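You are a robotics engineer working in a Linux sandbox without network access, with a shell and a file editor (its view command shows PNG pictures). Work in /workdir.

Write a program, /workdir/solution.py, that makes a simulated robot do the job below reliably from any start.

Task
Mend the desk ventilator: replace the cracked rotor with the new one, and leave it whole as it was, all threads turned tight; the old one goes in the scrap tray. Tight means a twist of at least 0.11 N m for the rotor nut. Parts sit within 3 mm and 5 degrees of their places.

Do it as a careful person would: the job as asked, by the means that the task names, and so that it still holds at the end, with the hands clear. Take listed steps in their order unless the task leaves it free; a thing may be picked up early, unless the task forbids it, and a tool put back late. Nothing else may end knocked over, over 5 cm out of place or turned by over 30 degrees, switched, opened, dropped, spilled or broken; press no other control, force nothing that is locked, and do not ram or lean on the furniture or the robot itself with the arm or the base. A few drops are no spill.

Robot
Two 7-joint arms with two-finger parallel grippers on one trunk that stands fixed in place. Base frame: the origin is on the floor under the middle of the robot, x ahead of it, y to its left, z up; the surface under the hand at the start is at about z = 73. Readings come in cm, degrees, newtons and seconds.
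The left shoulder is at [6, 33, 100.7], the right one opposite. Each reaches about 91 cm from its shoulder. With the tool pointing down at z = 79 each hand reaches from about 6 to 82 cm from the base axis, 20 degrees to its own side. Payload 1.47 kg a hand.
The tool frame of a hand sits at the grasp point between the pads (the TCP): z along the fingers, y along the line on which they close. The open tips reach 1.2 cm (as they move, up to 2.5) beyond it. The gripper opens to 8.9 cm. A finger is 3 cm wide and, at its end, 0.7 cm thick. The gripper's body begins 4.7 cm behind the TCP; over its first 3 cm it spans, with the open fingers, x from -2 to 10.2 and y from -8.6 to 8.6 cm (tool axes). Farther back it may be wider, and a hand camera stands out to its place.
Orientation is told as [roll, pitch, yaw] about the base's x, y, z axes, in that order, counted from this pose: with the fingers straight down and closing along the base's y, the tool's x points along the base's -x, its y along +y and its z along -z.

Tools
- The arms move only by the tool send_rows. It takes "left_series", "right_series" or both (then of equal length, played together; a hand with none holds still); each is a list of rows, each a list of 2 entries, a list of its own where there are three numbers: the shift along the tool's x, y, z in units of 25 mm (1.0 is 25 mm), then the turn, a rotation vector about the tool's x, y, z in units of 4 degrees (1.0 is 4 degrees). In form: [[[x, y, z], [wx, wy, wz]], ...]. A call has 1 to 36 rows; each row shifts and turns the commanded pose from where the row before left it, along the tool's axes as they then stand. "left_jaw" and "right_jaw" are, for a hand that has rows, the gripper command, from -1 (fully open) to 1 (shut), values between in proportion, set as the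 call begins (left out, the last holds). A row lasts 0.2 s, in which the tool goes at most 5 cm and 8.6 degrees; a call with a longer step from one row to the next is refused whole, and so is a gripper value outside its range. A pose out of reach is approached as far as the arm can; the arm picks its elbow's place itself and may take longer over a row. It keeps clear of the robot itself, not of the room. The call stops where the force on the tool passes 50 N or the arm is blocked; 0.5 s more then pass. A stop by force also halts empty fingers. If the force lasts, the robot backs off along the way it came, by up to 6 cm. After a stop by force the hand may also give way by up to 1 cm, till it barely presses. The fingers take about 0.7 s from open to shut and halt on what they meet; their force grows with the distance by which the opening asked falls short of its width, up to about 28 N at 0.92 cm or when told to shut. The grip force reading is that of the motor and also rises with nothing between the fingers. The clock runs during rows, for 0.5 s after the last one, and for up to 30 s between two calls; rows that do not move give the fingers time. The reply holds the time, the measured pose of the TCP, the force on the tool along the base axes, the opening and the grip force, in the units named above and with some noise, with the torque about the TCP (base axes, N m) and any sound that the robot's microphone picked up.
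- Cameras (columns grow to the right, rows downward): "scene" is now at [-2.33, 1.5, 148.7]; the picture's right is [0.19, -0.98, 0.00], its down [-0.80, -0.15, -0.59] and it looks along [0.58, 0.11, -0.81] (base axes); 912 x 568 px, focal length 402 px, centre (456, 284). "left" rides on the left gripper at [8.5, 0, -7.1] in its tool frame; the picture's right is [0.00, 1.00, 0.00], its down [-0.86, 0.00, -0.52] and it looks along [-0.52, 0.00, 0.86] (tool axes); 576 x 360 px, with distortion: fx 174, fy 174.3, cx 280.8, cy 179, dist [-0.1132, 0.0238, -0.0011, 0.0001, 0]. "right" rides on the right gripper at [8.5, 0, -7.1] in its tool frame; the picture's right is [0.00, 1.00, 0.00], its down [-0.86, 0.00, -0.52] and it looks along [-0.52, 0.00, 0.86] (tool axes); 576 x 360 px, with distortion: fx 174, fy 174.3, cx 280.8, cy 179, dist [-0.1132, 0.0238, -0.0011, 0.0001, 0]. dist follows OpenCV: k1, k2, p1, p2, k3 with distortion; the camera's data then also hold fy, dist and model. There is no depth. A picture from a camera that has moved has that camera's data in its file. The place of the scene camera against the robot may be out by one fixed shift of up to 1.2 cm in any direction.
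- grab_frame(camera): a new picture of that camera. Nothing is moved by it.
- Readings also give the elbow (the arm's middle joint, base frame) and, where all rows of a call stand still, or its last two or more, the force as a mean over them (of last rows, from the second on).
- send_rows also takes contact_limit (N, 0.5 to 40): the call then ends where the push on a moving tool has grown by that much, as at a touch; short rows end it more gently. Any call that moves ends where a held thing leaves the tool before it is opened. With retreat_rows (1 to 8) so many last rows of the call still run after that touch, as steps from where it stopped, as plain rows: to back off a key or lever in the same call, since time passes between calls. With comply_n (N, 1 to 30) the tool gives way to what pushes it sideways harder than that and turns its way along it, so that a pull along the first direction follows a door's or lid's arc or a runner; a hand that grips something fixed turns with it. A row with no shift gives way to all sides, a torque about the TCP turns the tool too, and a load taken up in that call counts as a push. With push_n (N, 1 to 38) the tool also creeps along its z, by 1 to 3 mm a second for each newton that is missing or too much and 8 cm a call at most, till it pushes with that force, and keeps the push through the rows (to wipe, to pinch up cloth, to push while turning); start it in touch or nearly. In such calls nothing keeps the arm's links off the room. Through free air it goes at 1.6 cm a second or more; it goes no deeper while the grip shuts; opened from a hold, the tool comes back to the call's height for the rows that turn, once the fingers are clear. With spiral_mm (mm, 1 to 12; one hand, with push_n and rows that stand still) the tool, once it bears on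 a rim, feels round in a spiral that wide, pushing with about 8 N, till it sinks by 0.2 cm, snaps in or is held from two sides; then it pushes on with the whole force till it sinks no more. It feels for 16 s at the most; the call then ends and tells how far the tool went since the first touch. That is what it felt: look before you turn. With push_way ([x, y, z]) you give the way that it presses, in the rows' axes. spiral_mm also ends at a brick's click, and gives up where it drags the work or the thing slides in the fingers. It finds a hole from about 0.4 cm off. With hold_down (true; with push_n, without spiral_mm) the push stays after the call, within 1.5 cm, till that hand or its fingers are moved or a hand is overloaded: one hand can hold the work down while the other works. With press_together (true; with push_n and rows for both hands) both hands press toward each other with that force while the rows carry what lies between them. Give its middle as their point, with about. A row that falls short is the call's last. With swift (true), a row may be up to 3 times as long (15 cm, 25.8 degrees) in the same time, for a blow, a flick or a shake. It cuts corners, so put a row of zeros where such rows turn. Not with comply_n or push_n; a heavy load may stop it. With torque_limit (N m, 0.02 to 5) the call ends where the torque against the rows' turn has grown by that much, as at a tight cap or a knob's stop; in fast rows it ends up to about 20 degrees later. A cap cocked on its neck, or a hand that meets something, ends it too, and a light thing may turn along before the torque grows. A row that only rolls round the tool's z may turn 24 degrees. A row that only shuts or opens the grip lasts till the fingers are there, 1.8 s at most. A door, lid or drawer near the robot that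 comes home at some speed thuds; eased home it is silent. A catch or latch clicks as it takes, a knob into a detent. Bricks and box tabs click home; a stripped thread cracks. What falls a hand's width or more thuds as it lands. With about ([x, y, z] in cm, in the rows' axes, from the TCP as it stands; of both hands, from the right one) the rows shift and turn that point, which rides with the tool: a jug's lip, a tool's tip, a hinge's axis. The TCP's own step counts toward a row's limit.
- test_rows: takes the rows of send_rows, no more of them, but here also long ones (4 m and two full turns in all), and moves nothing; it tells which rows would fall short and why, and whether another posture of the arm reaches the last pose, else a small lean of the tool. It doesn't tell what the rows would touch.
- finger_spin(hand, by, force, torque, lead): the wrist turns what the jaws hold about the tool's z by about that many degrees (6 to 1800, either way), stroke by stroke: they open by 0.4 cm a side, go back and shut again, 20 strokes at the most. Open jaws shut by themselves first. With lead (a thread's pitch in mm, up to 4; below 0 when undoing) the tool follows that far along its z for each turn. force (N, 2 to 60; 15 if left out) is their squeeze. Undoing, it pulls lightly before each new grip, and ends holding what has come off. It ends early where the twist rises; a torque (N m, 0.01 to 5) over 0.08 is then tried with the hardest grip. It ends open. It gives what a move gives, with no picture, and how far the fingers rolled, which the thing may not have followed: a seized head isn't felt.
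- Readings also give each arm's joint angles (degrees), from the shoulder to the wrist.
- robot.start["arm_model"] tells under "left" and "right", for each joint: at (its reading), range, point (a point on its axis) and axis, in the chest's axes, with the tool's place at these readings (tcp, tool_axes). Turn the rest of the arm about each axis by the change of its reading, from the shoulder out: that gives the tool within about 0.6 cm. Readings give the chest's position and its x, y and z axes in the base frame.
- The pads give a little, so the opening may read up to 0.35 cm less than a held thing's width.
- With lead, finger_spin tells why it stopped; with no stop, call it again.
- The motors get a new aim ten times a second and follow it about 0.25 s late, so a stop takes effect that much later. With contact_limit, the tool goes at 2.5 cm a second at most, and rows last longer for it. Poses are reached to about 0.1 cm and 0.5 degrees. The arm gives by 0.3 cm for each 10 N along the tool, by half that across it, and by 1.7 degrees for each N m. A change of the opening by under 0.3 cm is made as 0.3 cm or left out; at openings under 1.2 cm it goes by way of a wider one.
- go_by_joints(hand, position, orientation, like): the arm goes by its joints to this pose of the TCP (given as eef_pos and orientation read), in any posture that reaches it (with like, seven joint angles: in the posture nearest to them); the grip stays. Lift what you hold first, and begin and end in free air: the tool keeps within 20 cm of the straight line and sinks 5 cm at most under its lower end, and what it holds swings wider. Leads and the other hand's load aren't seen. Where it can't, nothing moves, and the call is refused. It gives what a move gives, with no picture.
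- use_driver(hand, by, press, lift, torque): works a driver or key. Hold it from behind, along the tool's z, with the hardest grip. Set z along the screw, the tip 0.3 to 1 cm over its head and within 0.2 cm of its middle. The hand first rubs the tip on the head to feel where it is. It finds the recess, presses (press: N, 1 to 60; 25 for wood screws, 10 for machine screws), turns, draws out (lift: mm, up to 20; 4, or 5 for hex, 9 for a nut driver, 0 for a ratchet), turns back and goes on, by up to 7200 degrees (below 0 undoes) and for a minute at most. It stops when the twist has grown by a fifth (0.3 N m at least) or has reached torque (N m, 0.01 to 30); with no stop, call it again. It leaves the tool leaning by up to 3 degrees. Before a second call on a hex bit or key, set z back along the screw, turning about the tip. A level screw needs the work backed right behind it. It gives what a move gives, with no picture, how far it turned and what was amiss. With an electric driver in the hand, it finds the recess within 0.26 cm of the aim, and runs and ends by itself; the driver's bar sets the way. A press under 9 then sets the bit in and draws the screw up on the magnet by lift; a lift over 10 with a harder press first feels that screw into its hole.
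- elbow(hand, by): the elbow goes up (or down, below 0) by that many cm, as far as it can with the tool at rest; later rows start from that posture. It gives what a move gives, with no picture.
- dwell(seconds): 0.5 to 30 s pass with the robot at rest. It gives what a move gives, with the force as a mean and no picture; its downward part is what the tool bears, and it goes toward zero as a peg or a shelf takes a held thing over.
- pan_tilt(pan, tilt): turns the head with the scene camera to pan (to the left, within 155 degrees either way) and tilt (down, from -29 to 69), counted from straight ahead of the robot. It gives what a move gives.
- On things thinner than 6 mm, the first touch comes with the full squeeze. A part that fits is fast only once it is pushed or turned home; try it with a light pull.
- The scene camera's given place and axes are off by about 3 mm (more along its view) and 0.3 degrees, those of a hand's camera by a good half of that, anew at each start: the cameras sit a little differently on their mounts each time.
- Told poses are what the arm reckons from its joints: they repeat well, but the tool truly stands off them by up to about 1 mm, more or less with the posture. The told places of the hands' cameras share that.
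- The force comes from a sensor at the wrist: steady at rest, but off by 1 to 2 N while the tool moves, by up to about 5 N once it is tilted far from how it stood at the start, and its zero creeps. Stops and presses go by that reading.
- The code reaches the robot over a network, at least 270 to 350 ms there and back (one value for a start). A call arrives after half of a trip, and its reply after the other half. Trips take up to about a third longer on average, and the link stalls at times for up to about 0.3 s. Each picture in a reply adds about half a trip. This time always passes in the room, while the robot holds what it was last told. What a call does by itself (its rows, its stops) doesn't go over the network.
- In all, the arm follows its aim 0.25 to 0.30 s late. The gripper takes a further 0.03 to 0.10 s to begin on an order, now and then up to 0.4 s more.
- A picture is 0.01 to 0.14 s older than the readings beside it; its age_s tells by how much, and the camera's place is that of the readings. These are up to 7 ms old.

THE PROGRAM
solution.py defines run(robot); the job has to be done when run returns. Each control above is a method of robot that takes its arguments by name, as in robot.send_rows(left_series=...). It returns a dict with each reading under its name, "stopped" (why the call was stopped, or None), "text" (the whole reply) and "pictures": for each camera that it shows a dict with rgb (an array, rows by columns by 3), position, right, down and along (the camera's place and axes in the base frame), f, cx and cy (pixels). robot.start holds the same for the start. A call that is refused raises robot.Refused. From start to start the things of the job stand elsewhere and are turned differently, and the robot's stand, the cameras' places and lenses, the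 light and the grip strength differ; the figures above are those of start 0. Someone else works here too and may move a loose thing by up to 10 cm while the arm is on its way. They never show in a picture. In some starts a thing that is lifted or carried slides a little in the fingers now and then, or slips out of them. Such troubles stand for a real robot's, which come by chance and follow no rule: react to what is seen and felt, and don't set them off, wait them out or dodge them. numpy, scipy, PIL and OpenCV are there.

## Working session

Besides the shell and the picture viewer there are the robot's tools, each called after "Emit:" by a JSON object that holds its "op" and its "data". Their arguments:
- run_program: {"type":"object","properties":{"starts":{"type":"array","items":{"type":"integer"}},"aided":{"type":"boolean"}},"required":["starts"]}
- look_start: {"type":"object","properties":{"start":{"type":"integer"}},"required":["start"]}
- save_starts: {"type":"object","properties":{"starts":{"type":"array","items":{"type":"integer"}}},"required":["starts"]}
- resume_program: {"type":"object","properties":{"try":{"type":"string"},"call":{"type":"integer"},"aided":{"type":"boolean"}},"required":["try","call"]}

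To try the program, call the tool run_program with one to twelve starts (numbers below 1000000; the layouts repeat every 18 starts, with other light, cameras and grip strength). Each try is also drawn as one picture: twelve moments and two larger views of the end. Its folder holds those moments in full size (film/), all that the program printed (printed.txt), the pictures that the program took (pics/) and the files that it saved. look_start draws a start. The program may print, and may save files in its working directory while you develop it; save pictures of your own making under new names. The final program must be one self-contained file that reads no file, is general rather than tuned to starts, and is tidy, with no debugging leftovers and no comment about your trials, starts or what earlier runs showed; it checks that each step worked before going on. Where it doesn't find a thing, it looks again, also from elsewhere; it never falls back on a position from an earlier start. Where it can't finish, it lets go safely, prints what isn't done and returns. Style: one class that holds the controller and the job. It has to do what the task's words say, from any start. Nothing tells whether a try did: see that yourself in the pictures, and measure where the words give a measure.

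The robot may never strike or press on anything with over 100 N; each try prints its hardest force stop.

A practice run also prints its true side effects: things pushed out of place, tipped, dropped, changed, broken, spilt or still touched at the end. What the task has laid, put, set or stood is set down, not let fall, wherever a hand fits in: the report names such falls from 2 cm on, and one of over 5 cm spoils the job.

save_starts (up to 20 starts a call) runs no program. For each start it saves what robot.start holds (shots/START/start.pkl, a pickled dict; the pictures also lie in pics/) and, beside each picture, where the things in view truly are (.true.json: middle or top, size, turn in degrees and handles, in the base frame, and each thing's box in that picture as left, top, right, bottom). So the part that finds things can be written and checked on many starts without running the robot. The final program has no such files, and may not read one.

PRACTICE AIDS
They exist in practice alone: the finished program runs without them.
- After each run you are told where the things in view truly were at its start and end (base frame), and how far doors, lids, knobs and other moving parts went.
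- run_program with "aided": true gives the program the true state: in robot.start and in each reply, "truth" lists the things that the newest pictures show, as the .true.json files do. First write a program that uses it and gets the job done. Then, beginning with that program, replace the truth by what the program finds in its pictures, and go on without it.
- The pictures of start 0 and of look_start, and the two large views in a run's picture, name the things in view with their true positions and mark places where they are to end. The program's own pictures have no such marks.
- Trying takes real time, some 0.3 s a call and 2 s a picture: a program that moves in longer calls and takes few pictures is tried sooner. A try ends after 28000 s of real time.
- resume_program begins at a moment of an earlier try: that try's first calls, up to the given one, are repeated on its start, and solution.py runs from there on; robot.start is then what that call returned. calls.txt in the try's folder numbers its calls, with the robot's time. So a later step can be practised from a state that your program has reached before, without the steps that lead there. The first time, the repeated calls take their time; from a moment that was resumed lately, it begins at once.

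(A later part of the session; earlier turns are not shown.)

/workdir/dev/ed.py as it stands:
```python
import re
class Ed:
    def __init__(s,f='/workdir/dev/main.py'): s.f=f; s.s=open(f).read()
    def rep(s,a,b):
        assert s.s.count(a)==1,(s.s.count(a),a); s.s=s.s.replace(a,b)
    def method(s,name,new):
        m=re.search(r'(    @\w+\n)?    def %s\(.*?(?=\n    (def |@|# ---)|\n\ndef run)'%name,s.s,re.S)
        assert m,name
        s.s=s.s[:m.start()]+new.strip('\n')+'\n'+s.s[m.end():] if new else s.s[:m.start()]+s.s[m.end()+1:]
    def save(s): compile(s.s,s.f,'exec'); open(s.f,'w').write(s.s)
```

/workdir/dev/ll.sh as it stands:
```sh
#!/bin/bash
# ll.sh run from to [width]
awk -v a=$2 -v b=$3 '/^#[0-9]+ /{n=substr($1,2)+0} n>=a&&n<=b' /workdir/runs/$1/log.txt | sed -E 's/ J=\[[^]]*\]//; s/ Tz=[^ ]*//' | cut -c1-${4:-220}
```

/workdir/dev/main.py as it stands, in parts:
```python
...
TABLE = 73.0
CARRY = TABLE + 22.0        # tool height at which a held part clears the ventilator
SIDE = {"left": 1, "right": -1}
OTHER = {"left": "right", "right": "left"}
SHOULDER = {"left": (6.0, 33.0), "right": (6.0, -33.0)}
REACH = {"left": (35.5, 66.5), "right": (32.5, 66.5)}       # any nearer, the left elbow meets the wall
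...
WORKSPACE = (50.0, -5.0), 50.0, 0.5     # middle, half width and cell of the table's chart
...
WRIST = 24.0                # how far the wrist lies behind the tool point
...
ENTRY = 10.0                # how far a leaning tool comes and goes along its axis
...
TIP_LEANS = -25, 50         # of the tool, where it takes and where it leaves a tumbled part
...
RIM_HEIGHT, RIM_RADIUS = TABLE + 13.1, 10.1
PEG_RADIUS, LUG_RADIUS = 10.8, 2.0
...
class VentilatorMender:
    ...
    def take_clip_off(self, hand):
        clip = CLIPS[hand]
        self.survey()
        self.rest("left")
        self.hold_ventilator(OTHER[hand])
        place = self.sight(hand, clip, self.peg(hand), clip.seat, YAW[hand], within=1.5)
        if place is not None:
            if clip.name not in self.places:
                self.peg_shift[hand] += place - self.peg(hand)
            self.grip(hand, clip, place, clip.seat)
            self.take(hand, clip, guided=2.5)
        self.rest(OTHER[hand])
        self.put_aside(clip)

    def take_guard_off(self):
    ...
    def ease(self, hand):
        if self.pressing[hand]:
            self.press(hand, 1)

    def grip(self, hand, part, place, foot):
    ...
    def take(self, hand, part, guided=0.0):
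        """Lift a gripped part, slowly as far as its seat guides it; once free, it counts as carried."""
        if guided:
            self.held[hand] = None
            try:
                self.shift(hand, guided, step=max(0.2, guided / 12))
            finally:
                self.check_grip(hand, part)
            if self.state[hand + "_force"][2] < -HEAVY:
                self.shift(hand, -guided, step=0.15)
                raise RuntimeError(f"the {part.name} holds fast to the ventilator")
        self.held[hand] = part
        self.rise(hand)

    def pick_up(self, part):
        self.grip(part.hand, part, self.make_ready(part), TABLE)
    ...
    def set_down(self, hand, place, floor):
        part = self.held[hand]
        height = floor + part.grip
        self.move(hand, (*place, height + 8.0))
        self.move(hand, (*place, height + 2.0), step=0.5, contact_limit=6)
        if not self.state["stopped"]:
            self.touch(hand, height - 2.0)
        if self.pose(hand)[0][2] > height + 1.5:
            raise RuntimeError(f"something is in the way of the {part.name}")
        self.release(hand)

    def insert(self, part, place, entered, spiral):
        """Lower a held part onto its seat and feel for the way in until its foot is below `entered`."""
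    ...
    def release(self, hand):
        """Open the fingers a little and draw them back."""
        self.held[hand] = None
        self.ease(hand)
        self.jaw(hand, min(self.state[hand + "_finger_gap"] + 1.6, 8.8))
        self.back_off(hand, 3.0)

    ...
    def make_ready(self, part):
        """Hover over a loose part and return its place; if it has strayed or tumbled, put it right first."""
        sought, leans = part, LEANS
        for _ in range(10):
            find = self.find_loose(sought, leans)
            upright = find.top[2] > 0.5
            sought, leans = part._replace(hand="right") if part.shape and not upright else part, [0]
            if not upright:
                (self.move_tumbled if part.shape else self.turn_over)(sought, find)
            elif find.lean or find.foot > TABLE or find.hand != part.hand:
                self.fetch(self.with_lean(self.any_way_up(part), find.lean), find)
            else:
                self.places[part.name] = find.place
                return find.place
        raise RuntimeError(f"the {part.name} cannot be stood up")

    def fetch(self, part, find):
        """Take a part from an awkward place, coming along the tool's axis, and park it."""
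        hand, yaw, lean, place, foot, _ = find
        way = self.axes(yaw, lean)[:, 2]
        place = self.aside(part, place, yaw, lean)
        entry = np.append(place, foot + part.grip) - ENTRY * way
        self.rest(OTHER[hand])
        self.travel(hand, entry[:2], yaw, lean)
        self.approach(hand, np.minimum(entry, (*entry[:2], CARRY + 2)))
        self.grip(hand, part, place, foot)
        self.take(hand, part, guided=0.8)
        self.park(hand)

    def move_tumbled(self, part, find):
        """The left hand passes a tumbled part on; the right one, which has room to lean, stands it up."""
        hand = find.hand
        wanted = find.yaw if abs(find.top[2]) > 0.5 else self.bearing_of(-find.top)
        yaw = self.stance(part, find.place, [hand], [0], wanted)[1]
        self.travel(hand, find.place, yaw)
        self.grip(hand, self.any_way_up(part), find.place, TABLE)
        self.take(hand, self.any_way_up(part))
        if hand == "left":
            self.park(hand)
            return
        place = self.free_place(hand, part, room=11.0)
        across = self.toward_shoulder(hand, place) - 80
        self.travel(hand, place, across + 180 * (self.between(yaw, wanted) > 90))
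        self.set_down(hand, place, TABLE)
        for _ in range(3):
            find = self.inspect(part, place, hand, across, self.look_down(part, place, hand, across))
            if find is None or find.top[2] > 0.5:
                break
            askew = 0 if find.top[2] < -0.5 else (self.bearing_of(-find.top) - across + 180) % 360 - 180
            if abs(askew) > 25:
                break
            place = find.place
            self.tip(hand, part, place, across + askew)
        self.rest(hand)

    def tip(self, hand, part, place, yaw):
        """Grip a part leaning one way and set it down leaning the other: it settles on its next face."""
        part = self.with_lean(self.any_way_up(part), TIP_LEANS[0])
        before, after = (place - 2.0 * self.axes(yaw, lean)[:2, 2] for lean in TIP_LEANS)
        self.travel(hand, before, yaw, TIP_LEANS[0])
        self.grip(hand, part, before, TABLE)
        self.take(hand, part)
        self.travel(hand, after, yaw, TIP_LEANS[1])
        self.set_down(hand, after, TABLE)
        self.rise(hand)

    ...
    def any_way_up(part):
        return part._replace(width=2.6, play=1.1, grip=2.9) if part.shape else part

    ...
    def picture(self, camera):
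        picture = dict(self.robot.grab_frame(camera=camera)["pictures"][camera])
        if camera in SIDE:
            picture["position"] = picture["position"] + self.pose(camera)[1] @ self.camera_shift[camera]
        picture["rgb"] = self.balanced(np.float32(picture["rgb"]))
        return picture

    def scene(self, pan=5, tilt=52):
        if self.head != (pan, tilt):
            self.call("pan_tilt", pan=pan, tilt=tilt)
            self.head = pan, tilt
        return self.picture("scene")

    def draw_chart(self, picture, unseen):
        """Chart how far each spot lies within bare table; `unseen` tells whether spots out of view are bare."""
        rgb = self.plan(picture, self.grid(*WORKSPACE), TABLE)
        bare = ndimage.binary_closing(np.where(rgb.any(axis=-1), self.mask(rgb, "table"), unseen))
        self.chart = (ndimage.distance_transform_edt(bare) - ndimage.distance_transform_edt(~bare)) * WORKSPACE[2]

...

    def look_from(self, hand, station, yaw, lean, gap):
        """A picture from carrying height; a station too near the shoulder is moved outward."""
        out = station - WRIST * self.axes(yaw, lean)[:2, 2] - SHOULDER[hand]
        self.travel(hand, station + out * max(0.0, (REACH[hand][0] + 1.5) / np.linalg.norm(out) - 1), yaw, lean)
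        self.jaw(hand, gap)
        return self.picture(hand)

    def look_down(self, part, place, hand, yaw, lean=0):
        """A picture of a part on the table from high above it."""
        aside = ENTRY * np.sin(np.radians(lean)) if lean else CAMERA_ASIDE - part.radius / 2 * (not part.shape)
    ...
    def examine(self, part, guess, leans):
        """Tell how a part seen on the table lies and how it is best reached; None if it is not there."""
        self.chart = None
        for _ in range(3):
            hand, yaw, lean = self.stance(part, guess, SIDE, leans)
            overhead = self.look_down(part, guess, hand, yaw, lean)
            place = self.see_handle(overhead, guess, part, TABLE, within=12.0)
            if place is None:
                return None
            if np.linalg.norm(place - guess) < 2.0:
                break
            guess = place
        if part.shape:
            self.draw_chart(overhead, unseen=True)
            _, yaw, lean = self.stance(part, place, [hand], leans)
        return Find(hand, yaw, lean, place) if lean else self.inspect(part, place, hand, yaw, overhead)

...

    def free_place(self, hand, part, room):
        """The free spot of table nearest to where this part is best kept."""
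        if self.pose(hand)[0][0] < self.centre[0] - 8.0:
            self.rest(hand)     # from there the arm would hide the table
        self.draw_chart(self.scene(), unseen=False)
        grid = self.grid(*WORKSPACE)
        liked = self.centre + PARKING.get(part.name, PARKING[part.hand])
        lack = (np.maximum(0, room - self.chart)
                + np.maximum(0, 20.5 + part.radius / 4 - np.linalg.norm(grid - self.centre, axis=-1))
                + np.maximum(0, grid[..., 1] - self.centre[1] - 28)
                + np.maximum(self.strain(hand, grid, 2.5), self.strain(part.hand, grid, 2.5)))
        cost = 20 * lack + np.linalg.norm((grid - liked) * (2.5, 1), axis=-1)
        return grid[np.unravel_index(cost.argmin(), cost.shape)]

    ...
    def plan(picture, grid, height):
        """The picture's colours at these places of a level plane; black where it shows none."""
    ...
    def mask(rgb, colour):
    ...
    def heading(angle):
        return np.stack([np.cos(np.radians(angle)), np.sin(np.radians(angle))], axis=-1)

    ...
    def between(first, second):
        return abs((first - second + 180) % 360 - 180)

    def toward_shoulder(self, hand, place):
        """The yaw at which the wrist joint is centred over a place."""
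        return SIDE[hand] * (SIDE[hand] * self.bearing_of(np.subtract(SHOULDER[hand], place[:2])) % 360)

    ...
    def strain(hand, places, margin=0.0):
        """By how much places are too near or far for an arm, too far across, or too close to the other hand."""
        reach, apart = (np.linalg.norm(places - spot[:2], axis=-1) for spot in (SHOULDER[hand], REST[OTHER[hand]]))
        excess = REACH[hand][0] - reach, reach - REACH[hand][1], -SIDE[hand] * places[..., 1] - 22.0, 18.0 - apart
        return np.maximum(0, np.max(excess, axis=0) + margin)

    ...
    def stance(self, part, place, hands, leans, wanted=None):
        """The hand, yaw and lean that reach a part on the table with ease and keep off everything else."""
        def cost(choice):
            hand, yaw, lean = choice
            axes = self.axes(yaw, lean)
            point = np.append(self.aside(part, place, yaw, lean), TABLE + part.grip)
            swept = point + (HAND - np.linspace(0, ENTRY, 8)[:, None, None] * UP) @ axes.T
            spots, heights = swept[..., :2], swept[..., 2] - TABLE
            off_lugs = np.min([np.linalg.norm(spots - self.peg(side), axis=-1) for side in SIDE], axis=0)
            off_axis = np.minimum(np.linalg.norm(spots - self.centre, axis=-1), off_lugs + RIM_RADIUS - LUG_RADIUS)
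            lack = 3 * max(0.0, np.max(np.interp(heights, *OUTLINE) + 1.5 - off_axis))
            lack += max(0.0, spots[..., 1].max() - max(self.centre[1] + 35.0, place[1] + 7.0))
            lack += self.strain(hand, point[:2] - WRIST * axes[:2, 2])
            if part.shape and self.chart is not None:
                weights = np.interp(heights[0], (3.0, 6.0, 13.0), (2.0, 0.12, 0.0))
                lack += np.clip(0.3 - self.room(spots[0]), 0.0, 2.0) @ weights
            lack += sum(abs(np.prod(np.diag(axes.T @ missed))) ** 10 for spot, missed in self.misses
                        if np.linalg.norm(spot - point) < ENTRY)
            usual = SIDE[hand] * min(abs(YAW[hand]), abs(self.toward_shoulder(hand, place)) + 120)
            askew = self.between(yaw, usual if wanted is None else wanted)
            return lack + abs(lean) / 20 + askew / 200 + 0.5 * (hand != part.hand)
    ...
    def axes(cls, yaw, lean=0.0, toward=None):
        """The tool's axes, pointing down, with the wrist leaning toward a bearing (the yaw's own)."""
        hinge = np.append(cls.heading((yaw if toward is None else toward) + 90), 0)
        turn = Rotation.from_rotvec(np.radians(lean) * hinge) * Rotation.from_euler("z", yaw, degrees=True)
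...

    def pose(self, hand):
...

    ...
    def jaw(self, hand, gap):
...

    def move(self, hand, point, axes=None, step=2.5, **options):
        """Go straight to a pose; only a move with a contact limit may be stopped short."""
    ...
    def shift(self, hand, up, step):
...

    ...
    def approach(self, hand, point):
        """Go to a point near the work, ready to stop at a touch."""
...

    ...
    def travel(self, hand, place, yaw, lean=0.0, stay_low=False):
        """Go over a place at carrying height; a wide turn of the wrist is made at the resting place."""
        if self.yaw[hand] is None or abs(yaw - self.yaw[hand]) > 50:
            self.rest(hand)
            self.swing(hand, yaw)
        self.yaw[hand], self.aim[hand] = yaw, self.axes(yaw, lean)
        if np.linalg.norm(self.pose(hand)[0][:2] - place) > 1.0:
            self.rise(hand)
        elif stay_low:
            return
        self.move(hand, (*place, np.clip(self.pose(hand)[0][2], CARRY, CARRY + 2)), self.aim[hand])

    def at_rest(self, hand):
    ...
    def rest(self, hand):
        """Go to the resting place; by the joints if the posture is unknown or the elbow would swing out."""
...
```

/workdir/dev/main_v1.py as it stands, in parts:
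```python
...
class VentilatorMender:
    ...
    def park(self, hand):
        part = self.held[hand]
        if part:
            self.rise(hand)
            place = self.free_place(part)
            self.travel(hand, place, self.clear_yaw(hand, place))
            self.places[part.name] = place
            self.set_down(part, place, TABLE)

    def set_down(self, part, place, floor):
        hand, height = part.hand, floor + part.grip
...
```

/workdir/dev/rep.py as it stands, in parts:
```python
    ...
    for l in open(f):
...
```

Emit:
{"op": "run_program", "data": {"starts": [50], "aided": true}}

```text
start 50: the program ran to its end; ended at 1070 s after 333 calls; force stops 0; side effects: none; picture: runs/063_start50/film.png
truly, at the start (base frame, cm): new rotor middle [53.9, 22.8, 74.4], turned -104.0 degrees; front guard middle [64.0, -2.0, 87.9], turned -90.0 degrees; rotor nut middle [64.0, -2.0, 86.0], turned -90.0 degrees; guard clip middle [64.0, 8.8, 87.2], turned -90.0 degrees; guard clip middle [64.0, -12.8, 87.2], turned -90.0 degrees; cracked rotor middle [64.0, -2.6, 83.6], turned -90.0 degrees; scrap top [81.3, 22.7, 73.4], turned -84.0 degrees; divider middle [69.0, -48.3, 78.2], turned -90.0 degrees; divider middle [69.0, -45.5, 78.2], turned -90.0 degrees
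truly, at the end (base frame, cm): new rotor middle [64.3, -2.4, 83.6], turned -59.0 degrees; front guard middle [63.9, -1.9, 87.9], turned -91.0 degrees; rotor nut middle [64.0, -2.0, 86.1], turned -77.0 degrees; guard clip middle [64.1, 8.8, 87.2], turned -90.0 degrees; guard clip middle [63.9, -12.8, 87.2], turned -90.0 degrees; cracked rotor middle [81.7, 22.2, 74.8], turned -67.0 degrees; scrap top [81.3, 22.7, 73.4], turned -84.0 degrees; tomato paste can middle [58.7, -34.6, 77.8], turned -73.0 degrees; herring can middle [58.7, -26.3, 77.8], turned -56.0 degrees; tomato paste can middle [67.0, -34.6, 77.8], turned -88.0 degrees; divider middle [69.0, -42.7, 78.2], turned -90.0 degrees; divider middle [69.0, -45.5, 78.2], turned -90.0 degrees; divider middle [69.0, -48.3, 78.2], turned -90.0 degrees; tomato paste can middle [67.0, -26.3, 77.8], turned -100.0 degrees; divider block middle [69.0, -45.5, 74.2], turned 0.0 degrees; card tray middle [67.0, -30.5, 74.7], turned -90.0 degrees
Done.
```

```bash
cd /workdir && cp dev/main.py solution.py; python3 dev/rep.py '063*' v
```

```text
== 063_start50
177 FIND new rotor left 225 0 [54.08 23.46] 73.0 [0 0 1] true ([54.0451531373598, 23.3821774357656, 74.4], 0)
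197 FIND nut left 270 0 [43.02 12.68] 73.0 [0. 0. 1.] true ([43.0, 12.6, 74.0], 0)
   FORCE #222 824.9 fit_nut>tighten_nut l {'push_n': 16} p=[63.92,-1.98,87.93] F=[-0.1,0.0,16.3] Tz=0.11 gap=2.96 E=21
   FORCE #223 826.7 fit_nut>tighten_nut l {'push_n': 16} p=[63.92,-1.98,87.93] F=[0.4,0.4,16.3] Tz=0.12 gap=2.96 E=21
   FORCE #224 828.6 fit_nut>tighten_nut l {'push_n': 16} p=[63.92,-1.98,87.92] F=[1.0,-0.3,16.3] Tz=0.17 gap=2.96 E=21
239 FIND guard left 240 0 [ 39.88 -13.93] 73.0 [0 0 1] true ([39.9, -13.9, 75.4], 0)
260 FIND left clip left 255 0 [42.97  4.02] 73.0 [0. 0. 1.] true ([43.0, 4.0, 74.0], 0)
300 FIND right clip right -270 0 [ 44.96 -29.  ] 73.0 [0. 0. 1.] true ([45.0, -29.0, 74.0], 0)
333 Done.
   calls 333 max left elbow y 34
```

```bash
cd /workdir; grep "PIC" runs/063_start50/log.txt | sed -n 26,34p | cut -c1-120; python3 dev/mkres.py 063_start50:33:7:8
```

```text
#174 PIC 26 left fit_new_rotor>pick_up>make_ready>find_loose>find_loose>examine>look_down>look_from
#177 PIC 27 left fit_new_rotor>pick_up>make_ready>find_loose>find_loose>examine>inspect>sight>measure
#190 PIC 28 left fit_new_rotor>survey>measure
#191 PIC 29 left fit_nut>survey>measure
#192 PIC 30 scene fit_nut>pick_up>make_ready>find_loose>find_loose>look_around>scene
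#194 PIC 31 left fit_nut>pick_up>make_ready>find_loose>find_loose>examine>look_down>look_from
#197 PIC 32 left fit_nut>pick_up>make_ready>find_loose>find_loose>examine>inspect>sight>measure
#215 PIC 33 left fit_nut>survey>measure
#233 PIC 34 left fit_guard>survey>measure
063_start50 ['#215'] 809.8
```

Emit:
{"op": "resume_program", "data": {"try": "062_start50", "call": 207, "aided": true}}

```text
start 50: the program ran to its end; ended at 1127 s after 162 calls; force stops 0; side effects: none; picture: runs/064_start50/film.png
truly, at the start (base frame, cm): new rotor middle [53.9, 22.8, 74.4], turned -104.0 degrees; front guard middle [64.0, -2.0, 87.9], turned -90.0 degrees; rotor nut middle [64.0, -2.0, 86.0], turned -90.0 degrees; guard clip middle [64.0, 8.8, 87.2], turned -90.0 degrees; guard clip middle [64.0, -12.8, 87.2], turned -90.0 degrees; cracked rotor middle [64.0, -2.6, 83.6], turned -90.0 degrees; scrap top [81.3, 22.7, 73.4], turned -84.0 degrees; divider middle [69.0, -48.3, 78.2], turned -90.0 degrees; divider middle [69.0, -45.5, 78.2], turned -90.0 degrees
truly, at the end (base frame, cm): new rotor middle [64.2, -2.5, 83.6], turned -59.0 degrees; front guard middle [40.0, -14.0, 75.4], turned -120.0 degrees; rotor nut middle [63.9, -1.9, 86.1], turned 169.0 degrees; guard clip middle [42.9, 4.0, 74.0], turned -105.0 degrees; guard clip middle [45.0, -28.9, 74.0], turned -89.0 degrees; cracked rotor middle [81.6, 22.2, 74.8], turned -67.0 degrees; scrap top [81.3, 22.7, 73.4], turned -84.0 degrees; tomato paste can middle [58.7, -34.6, 77.8], turned -73.0 degrees; herring can middle [58.7, -26.3, 77.8], turned -56.0 degrees; tomato paste can middle [67.0, -34.6, 77.8], turned -88.0 degrees; divider middle [69.0, -42.7, 78.2], turned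 -90.0 degrees; divider middle [69.0, -45.5, 78.2], turned -90.0 degrees; divider middle [69.0, -48.3, 78.2], turned -90.0 degrees; tomato paste can middle [67.0, -26.3, 77.8], turned -100.0 degrees; divider block middle [69.0, -45.5, 74.2], turned 0.0 degrees; card tray middle [67.0, -30.5, 74.7], turned -90.0 degrees
Setback in 'screw the nut on tight': the nut is not in the fingers
Done.
```

```bash
cd /workdir && cp solution.py dev/res50.py; cp dev/main.py solution.py; ls runs | tail -3; python3 dev/rep.py "$(ls runs | tail -1)" v | grep -v FORCE; dev/ll.sh $(ls runs | tail -1) 1 200 230 | grep -E "inhand|LIE|Setback" | sed -E 's/fit_nut>//; s/ F=\[[^]]*\]//' | head -70
```

```text
062_start61
063_start50
064_start50
== 064_start50
12 FIND nut left 270 0 [47.39 12.25] 73.0 [ 0.  0. -1.] true ([47.4, 12.3, 74.0], 180)
38 FIND nut right -240 0 [34.01  1.57] 73.0 [ 0.  0. -1.] true ([34.0, 1.6, 74.0], 180)
69 Setback in 'screw the nut on tight': the nut is not in the fingers
84 FIND nut right -270 0 [ 41.32 -71.48] 73.0 [0. 0. 1.] true ([41.3, -71.5, 74.0], 0)
110 FIND nut left 255 0 [34.04  4.03] 73.0 [0. 0. 1.] true ([34.1, 4.0, 74.0], 0)
121 FIND nut left 255 0 [34.07  4.05] 73.0 [0. 0. 1.] true ([34.1, 4.0, 74.0], 0)
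162 Done.
   calls 162 max left elbow y 34
      LIE nut [47.39 12.25] [ 0.  0. -1.] true ([47.4, 12.3, 74.0], 180, -100.0)
#18 672.5 make_ready>move_tumbled>take>rise>shift l  p=[47.38,12.31,94.97] o=[-0.2,-0.1,-90.1] gap=2.96 E=31 inhand [-0.01,0.03,1.87] tilt 180 
#19 674.5 make_ready>move_tumbled>park>free_place>rest l  p=[44.07,21.98,104.0] o=[-0.2,-0.1,-90.0] gap=2.96 E=34 inhand [0.02,0.04,1.9] tilt 180 
#21 677.9 make_ready>move_tumbled>park>travel l  p=[34.01,1.43,96.98] o=[0.3,-0.2,-105.1] gap=2.96 E=32 inhand [-0.03,-0.01,1.88] tilt 180 
#22 680.0 make_ready>move_tumbled>park>set_down l  p=[34.0,1.65,83.89] o=[0.2,0.2,-105.0] gap=2.96 E=28 inhand [0.04,-0.02,1.89] tilt 180 
#23 683.2 make_ready>move_tumbled>park>set_down l  p=[33.94,1.58,77.85] o=[0.2,0.3,-105.0] gap=2.96 E=26 inhand [0.03,0.05,1.85] tilt 180 
#24 686.4 make_ready>move_tumbled>park>set_down>touch l  p=[34.03,1.52,75.87] o=[0.2,0.3,-105.0] gap=2.96 E=25 inhand [0.06,-0.06,1.87] tilt 180 ['TOUCH']
      LIE nut [34.01  1.57] [ 0.  0. -1.] true ([34.0, 1.6, 74.0], 180, -115.0)
#44 732.1 make_ready>move_tumbled>take>rise r  p=[33.92,1.56,81.92] o=[0.2,0.0,119.9] gap=2.99 E=-28 inhand [-0.04,-0.01,1.82] tilt 180 
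#45 734.0 make_ready>move_tumbled>take>rise r  p=[42.97,1.53,85.81] o=[0.2,0.0,119.9] gap=2.99 E=-29 inhand [0.04,-0.02,1.81] tilt 180 
#46 735.8 make_ready>move_tumbled>take>rise>shift r  p=[42.98,1.45,95.02] o=[0.2,0.0,119.9] gap=2.99 E=-29 inhand [0.05,0.0,1.82] tilt 180 
#47 740.2 make_ready>move_tumbled>free_place>rest r  p=[43.84,-42.01,103.89] o=[0.0,-0.1,119.9] gap=2.99 E=-30 inhand [-0.03,0.03,1.79] tilt 180 
#50 744.5 make_ready>move_tumbled>travel r  p=[43.48,-41.51,97.03] o=[-0.1,-0.2,87.0] gap=2.99 E=-30 inhand [-0.0,-0.02,1.83] tilt 180 
#51 746.5 make_ready>move_tumbled>set_down r  p=[43.5,-41.53,83.82] o=[0.0,-0.2,87.1] gap=2.99 E=-33 inhand [-0.02,0.0,1.82] tilt 180 
#52 749.8 make_ready>move_tumbled>set_down r  p=[43.48,-41.51,77.95] o=[0.0,-0.2,87.1] gap=2.99 E=-36 inhand [-0.0,-0.02,1.85] tilt 180 
#53 753.4 make_ready>move_tumbled>set_down>touch r  p=[43.56,-41.54,75.84] o=[-0.1,-0.2,87.1] gap=2.99 E=-37 inhand [-0.04,-0.03,1.84] tilt 180 ['TOUCH']
      LIE nut [ 43.55 -41.54] [ 0.  0. -1.] true ([43.6, -41.5, 74.0], 180, -148.0)
#68 787.6 make_ready>move_tumbled>tip>take>rise>shift r  p=[43.47,-42.38,95.09] o=[0.1,-25.1,87.2] gap=2.96 E=-33 inhand [0.26,0.0,2.4] tilt 180 
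#69 790.5 make_ready>move_tumbled>tip>travel r  p=[43.62,-40.3,94.95] o=[0.0,40.8,87.4] gap=0.0 E=-29 inhand [10.04,0.91,36.08] tilt 0 ['heard: thud','stopped in row 11 (right hand): the held thing left th
Setback in 'screw the nut on tight': the nut is not in the fingers
      LIE nut [ 41.32 -71.48] [0. 0. 1.] true ([41.3, -71.5, 74.0], 0, 130.0)
#92 841.5 make_ready>fetch>take>rise>shift r  p=[41.32,-71.42,94.91] o=[0.2,-0.2,89.8] gap=2.96 E=-41 inhand [-0.01,0.01,2.01] tilt 0 
#93 845.0 make_ready>fetch>park>free_place>rest r  p=[43.95,-42.0,104.08] o=[0.1,0.0,90.3] gap=2.87 E=-30 inhand [-0.0,0.05,2.68] tilt 1 
#95 850.5 make_ready>fetch>park>travel r  p=[34.13,4.01,97.01] o=[-0.4,-0.2,119.6] gap=2.87 E=-29 inhand [0.0,0.05,2.61] tilt 0 
#96 853.3 make_ready>fetch>park>set_down r  p=[34.08,3.88,84.05] o=[-0.1,-0.1,119.6] gap=2.87 E=-29 inhand [-0.0,-0.02,2.65] tilt 1 
#97 856.7 make_ready>fetch>park>set_down r  p=[34.0,4.01,77.92] o=[-0.1,-0.1,119.7] gap=2.87 E=-27 inhand [0.01,0.01,2.62] tilt 1 
#98 859.3 make_ready>fetch>park>set_down>touch r  p=[34.03,4.01,76.67] o=[-0.1,-0.1,119.7] gap=2.87 E=-27 inhand [-0.0,0.04,2.67] tilt 1 ['TOUCH']
      LIE nut [34.04  4.03] [0. 0. 1.] true ([34.1, 4.0, 74.0], 0, 165.0)
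      LIE nut [34.07  4.05] [0. 0. 1.] true ([34.1, 4.0, 74.0], 0, 165.0)
#126 913.2 pick_up>take>rise l  p=[34.02,4.02,81.92] o=[0.1,0.1,-105.1] gap=2.99 E=29 inhand [-0.03,-0.02,1.92] tilt 0 
#127 915.1 pick_up>take>rise l  p=[42.93,4.06,85.87] o=[0.0,0.2,-105.1] gap=2.99 E=28 inhand [0.02,-0.04,1.97] tilt 0 
#128 916.9 pick_up>take>rise>shift l  p=[42.93,4.05,95.06] o=[0.0,0.2,-105.1] gap=2.93 E=30 inhand [0.03,-0.04,1.86] tilt 0 
#129 919.6 insert>travel l  p=[63.97,-1.96,95.12] o=[0.0,0.1,-89.8] gap=2.93 E=21 inhand [0.06,0.03,1.72] tilt 0 
#130 922.7 insert>settle>approach l  p=[63.88,-1.9,90.09] o=[0.1,0.1,-89.7] gap=2.87 E=21 inhand [0.1,0.02,1.79] tilt 0 
#131 923.7 insert>settle l  p=[63.87,-1.9,90.01] o=[0.0,0.1,-89.7] gap=2.87 E=21 inhand [0.1,0.03,1.71] tilt 0 
#132 924.7 insert>settle l  p=[63.85,-2.02,90.1] o=[0.0,0.1,-89.8] gap=2.87 E=21 inhand [0.02,0.05,1.7] tilt 0 
#133 927.6 insert>touch l  p=[63.92,-2.02,88.41] o=[0.0,0.1,-89.7] gap=2.87 E=21 inhand [0.02,-0.02,1.81] tilt 0 ['TOUCH']
```

```bash
cd /workdir && cat > dev/e27.py <<'E'
import sys; sys.path.insert(0,'/workdir/dev')
from ed import Ed
e=Ed()
e.rep('''SIDE = {"left": 1''','''LOW_CARRY = TABLE + 11.0    # and at which a small one clears the parts on the table
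WALL = 50.0                 # how far to the left of the ventilator it stands
SIDE = {"left": 1''')
e.rep('''        self.held[hand] = part
        self.rise(hand)

    def pick_up''','''        self.held[hand] = part
        self.rise(hand, self.carrying_height(hand, self.places[part.name]))

    def pick_up''')
e.method('park','''
    def park(self, hand, place=None, yaw=None):
        part = self.held[hand]
        if part:
            if place is None:
                self.rise(hand)
                place = self.free_place(hand, part)
            self.travel(hand, place, *self.stance(part, place, [hand], [part.lean], yaw)[1:])
            self.set_down(hand, place, TABLE)
''')
e.rep('''        self.move(hand, (*place, height + 8.0))
''','''        self.move(hand, (*place, min(height + 8.0, self.pose(hand)[0][2])))
''')
e.rep('''            else:
                self.places[part.name] = find.place
                return find.place
''','''            else:
                return find.place
''')
e.method('fetch','''
    def fetch(self, part, find):
        """Park a part that lies in an awkward place; a small one goes straight to a spot chosen beforehand."""
        self.rest(OTHER[find.hand])
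        goal = (self.free_place(find.hand, part), find.yaw) if part.shape else ()
        self.collect(part, find)
        self.park(find.hand, *goal)

    def collect(self, part, find):
        """Take a part, coming along the tool's axis."""
        hand, yaw, lean, place, foot, _ = find
        place = self.aside(part, place, yaw, lean)
        entry = np.append(place, foot + part.grip) - ENTRY * self.axes(yaw, lean)[:, 2]
        self.travel(hand, entry[:2], yaw, lean)
        self.approach(hand, np.minimum(entry, (*entry[:2], CARRY + 2)))
        self.grip(hand, part, place, foot)
        self.take(hand, part, guided=0.8)
''')
e.rep('''        yaw = self.stance(part, find.place, [hand], [0], wanted)[1]
        self.travel(hand, find.place, yaw)
        self.grip(hand, self.any_way_up(part), find.place, TABLE)
        self.take(hand, self.any_way_up(part))
        if hand == "left":
            self.park(hand)
            return
        place = self.free_place(hand, part, room=11.0)
        across = self.toward_shoulder(hand, place) - 80
        self.travel(hand, place, across + 180 * (self.between(yaw, wanted) > 90))
''','''        find = find._replace(yaw=self.stance(part, find.place, [hand], [0], wanted)[1])
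        if hand == "left":
            self.fetch(self.any_way_up(part), find)
            return
        place = self.free_place(hand, part, room=11.0)
        across = self.toward_shoulder(hand, place) - 80
        self.collect(self.any_way_up(part), find)
        self.travel(hand, place, across + 180 * (self.between(find.yaw, wanted) > 90))
''')
e.rep('''        self.take(hand, part)
        self.travel(hand, after, yaw, TIP_LEANS[1])
''','''        self.held[hand] = part
        self.shift(hand, 2.5, step=1.0)
        self.move(hand, (*after, self.pose(hand)[0][2]), self.axes(yaw, TIP_LEANS[1]))
''')
e.method('draw_chart','''
    def draw_chart(self, picture, part, unseen_is_bare):
        """Chart how far each spot lies within table that is bare but for this part."""
        grid = self.grid(*WORKSPACE)
        rgb = self.plan(picture, grid, TABLE)
        own = self.mask(rgb, part.colour) & (np.linalg.norm(grid - self.places[part.name], axis=-1) < 4.5)
        bare = self.mask(rgb, "table") | ndimage.binary_dilation(own)
        bare = ndimage.binary_closing(np.where(rgb.any(axis=-1), bare, unseen_is_bare))
        self.chart = (ndimage.distance_transform_edt(bare) - ndimage.distance_transform_edt(~bare)) * WORKSPACE[2]
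''')
e.method('look_from','''
    def look_from(self, hand, station, yaw, lean, gap):
        """A picture from carrying height; a station too near the shoulder is moved ahead."""
        ahead, aside = station - WRIST * self.axes(yaw, lean)[:2, 2] - SHOULDER[hand]
        least = np.sqrt(max(0.0, (REACH[hand][0] + 1.5) ** 2 - aside ** 2))
        self.travel(hand, station + (max(0.0, least - ahead), 0), yaw, lean)
        self.jaw(hand, gap)
        return self.picture(hand)
''')
e.rep('''        self.rest(OTHER[hand])
        return self.look_from(hand, place + aside * self.heading(yaw), yaw, lean, gap=6.0)
''','''        station = place + aside * self.heading(yaw)
        station[1] = min(station[1], max(place[1], self.centre[1] + WALL - 12.0))
        self.rest(OTHER[hand])
        return self.look_from(hand, station, yaw, lean, gap=6.0)
''')
e.rep('''        if part.shape:
            self.draw_chart(overhead, unseen=True)
''','''        self.places[part.name] = place
        if part.shape:
            self.draw_chart(overhead, part, unseen_is_bare=True)
''')
e.rep("def free_place(self, hand, part, room):","def free_place(self, hand, part, room=6.0):")
e.rep("self.draw_chart(self.scene(), unseen=False)","self.draw_chart(self.scene(), part, unseen_is_bare=False)")
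e.rep("np.maximum(0, room - self.chart)","np.maximum(0, max(room, part.radius + 2.5) - self.chart)")
e.rep('''            lack += max(0.0, spots[..., 1].max() - max(self.centre[1] + 35.0, place[1] + 7.0))
            lack += self.strain(hand, point[:2] - WRIST * axes[:2, 2])
''','''            wrist, leftmost, wall = point[:2] - WRIST * axes[:2, 2], spots[..., 1].max(), self.centre[1] + WALL
            lack += max(0.0, leftmost - max(wall - 15.0, place[1] + 7.0))
            lack += 10 * max(0.0, max(leftmost + 1.0, wrist[1] + 9.0) - wall)
            lack += self.strain(hand, wrist)
''')
e.method('rise','''
    def carrying_height(self, hand, place):
        """A small part is kept low on a way that runs well in front of the ventilator."""
        part, (point, axes) = self.held[hand], self.pose(hand)
        farthest = max(point[0], place[0]) + WRIST * np.linalg.norm(axes[:2, 2])
        return LOW_CARRY if part and part.shape and farthest < self.centre[0] - 16.5 else CARRY

    def rise(self, hand, height=CARRY):
        """Go up to a carrying height: first out from under the ventilator's rim, or in from the table's edge."""
        if self.pressing[hand] and not self.held[hand]:
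            self.release(hand)
        self.ease(hand)
        part, (point, axes) = self.held[hand], self.pose(hand)
        if point[2] < RIM_HEIGHT - 2.5:
            out = point[:2] - self.centre
            reach = max(ENTRY * np.linalg.norm(axes[:2, 2]), part.radius if part else 0)
            lack = (PEG_RADIUS + LUG_RADIUS + reach) / np.linalg.norm(out) - 1
            if lack > 0:
                self.move(hand, point + np.append(lack * out, 4.0), step=1.0)
        elif part and part.shape and height > point[2] + 1.0 and point[0] < self.centre[0] - 24.0:
            self.move(hand, (self.centre[0] - 22.0, *point[1:]), step=2.0)
        up = height - self.pose(hand)[0][2]
        if up > 1.0:
            self.shift(hand, up, step=2.0)
''')
e.rep('''        if np.linalg.norm(self.pose(hand)[0][:2] - place) > 1.0:
            self.rise(hand)
        elif stay_low:
            return
        self.move(hand, (*place, np.clip(self.pose(hand)[0][2], CARRY, CARRY + 2)), self.aim[hand])
''','''        height = self.carrying_height(hand, place)
        if np.linalg.norm(self.pose(hand)[0][:2] - place) > 1.0:
            self.rise(hand, height)
        elif stay_low:
            return
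        self.move(hand, (*place, np.clip(self.pose(hand)[0][2], height, height + 2)), self.aim[hand])
''')
e.save()
E
python3 dev/e27.py && awk 'length>118' dev/main.py; sed -n 325,352p runs/062_start50/calls.txt | tr '\n' ';'; cat dev/fumble.py; python3 dev/mkres.py 063_start50:33:7:8
```

```text
325 897.9 s send_rows;326 900.1 s send_rows;327 903.3 s send_rows;328 906.3 s send_rows;329 907.5 s send_rows;330 909.0 s send_rows;331 909.3 s grab_frame;332 912.0 s send_rows;333 916.9 s send_rows;334 918.5 s pan_tilt;335 918.8 s grab_frame;336 922.7 s send_rows;337 923.0 s grab_frame;338 924.9 s send_rows;339 931.5 s send_rows;340 931.8 s grab_frame;341 934.0 s send_rows;342 935.2 s send_rows;343 942.8 s send_rows;344 943.9 s send_rows;345 944.9 s send_rows;346 946.9 s send_rows;347 948.6 s send_rows;348 950.1 s send_rows;349 952.1 s send_rows;350 954.0 s send_rows;351 956.6 s send_rows;352 960.2 s send_rows;
class Fumble(Logged):
    """Practice only: opens the jaws somewhere along chosen carries."""
    STEPS={'take the left clip off':('left clip',1),'take the right clip off':('right clip',1),'take the guard off':('guard',1),'unscrew the nut':('nut',1),
           'put the old rotor in the scrap tray':('old rotor',1),'fit the new rotor':('new rotor',-1),'screw the nut on tight':('nut',-1),'fit the guard':('guard',-1),
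           'fit the left clip':('left clip',-1),'fit the right clip':('right clip',-1)}
    armed=None
    def run(s):
        s.rng=np.random.default_rng(int(abs(sum(s.state['left_joint angles'])*10))+SEED)
        names=list(s.STEPS); s.chosen={names[i] for i in s.rng.choice(10,COUNT,replace=False,p=np.array(WEIGHTS)/sum(WEIGHTS))}
        super().run()
    def attempt(s,name,step):
        s.armed=None
        if name in s.chosen: s.armed=(*s.STEPS[name], s.rng.uniform(2,7) if s.rng.random()<0.45 else s.rng.uniform(7,22))
        ok=super().attempt(name,step)
        if name in s.chosen: print('Setback-test',name,'OK' if ok else 'FAILED','(no drop)' if s.armed else '')
        s.armed=None
        return ok
    def move(s,hand,point,axes=None,step=2.5,**o):
        part=s.held[hand]
        if part and s.armed and part.name==s.armed[0]:
            seat=np.append(s.peg(hand) if 'clip' in part.name else s.centre, part.seat+part.grip)
            start=s.pose(hand)[0]
            for f in np.linspace(0,1,60):
                p=start+f*(np.array(point)-start)
                if (np.linalg.norm(p-seat)-s.armed[2])*s.armed[1]>=0:
                    s.armed=None
                    super().move(hand,p,axes if f>0.5 else None,step,**o)
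                    s.held[hand]=None
                    s.send(hand,[STILL],**{hand+'_jaw':1-(part.width+2.5)/4.44})
                    s.send(hand,[STILL]*6)
                    r=s.pose(hand)[0]-np.append(s.centre,TABLE)
                    s.picture(hand)
                    c,t=s.true_xy(NAMES[part.name],np.array(s.pose(hand)[0]))
                    print('Setback-drop',part.name,'call',s.ncall,'from r=%.1f b=%.0f z=%.1f'%(np.hypot(*r[:2]),s.bearing_of(r)%360,r[2]),
                          '-> r=%.1f b=%.0f z=%.1f tilt %s'%(np.linalg.norm(c[:2]-s.centre),s.bearing_of(c[:2]-s.centre)%360,c[2]-TABLE,t.get('tilt')))
                    s.places[part.name]=s.pose(hand)[0][:2]; s.slipped.add(part.name)
                    raise RuntimeError(f'the {part.name} is not in the fingers')
        super().move(hand,point,axes,step,**o)
Main=Fumble
063_start50 ['#215'] 809.8
```

```bash
cd /workdir && python3 - <<'E'
import sys; sys.path.insert(0,'dev')
from ed import Ed
e=Ed()
e.rep('''        hand = min(SIDE, key=lambda hand: self.strain(hand, mark[:2])''','''        self.places[part.name] = mark[:2]
        hand = min(SIDE, key=lambda hand: self.strain(hand, mark[:2])''')
e.save()
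E
python3 dev/mkres.py 063_start50:33:7:8
```

```text
063_start50 ['#215'] 809.8
```

Emit:
{"op": "resume_program", "data": {"try": "062_start50", "call": 351, "aided": true}}

```text
start 50: the program ran to its end; ended at 1463 s after 170 calls; force stops 0; side effects: none; picture: runs/065_start50/film.png
truly, at the start (base frame, cm): new rotor middle [53.9, 22.8, 74.4], turned -104.0 degrees; front guard middle [64.0, -2.0, 87.9], turned -90.0 degrees; rotor nut middle [64.0, -2.0, 86.0], turned -90.0 degrees; guard clip middle [64.0, 8.8, 87.2], turned -90.0 degrees; guard clip middle [64.0, -12.8, 87.2], turned -90.0 degrees; cracked rotor middle [64.0, -2.6, 83.6], turned -90.0 degrees; scrap top [81.3, 22.7, 73.4], turned -84.0 degrees; divider middle [69.0, -48.3, 78.2], turned -90.0 degrees; divider middle [69.0, -45.5, 78.2], turned -90.0 degrees
truly, at the end (base frame, cm): new rotor middle [64.2, -2.5, 83.6], turned -59.0 degrees; front guard middle [39.9, -13.8, 75.4], turned -120.0 degrees; rotor nut middle [63.9, -1.9, 86.0], turned 105.0 degrees; guard clip middle [42.9, 4.0, 74.0], turned -105.0 degrees; guard clip middle [45.2, -29.0, 74.0], turned -88.0 degrees; cracked rotor middle [81.6, 22.2, 74.8], turned -67.0 degrees; scrap top [81.3, 22.7, 73.4], turned -84.0 degrees; tomato paste can middle [58.7, -34.6, 77.8], turned -73.0 degrees; herring can middle [58.7, -26.3, 77.8], turned -56.0 degrees; tomato paste can middle [67.0, -34.6, 77.8], turned -88.0 degrees; divider middle [69.0, -42.7, 78.2], turned -90.0 degrees; divider middle [69.0, -45.5, 78.2], turned -90.0 degrees; divider middle [69.0, -48.3, 78.2], turned -90.0 degrees; tomato paste can middle [67.0, -26.3, 77.8], turned -100.0 degrees; divider block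 middle [69.0, -45.5, 74.2], turned 0.0 degrees; card tray middle [67.0, -30.5, 74.7], turned -90.0 degrees
Done.
```

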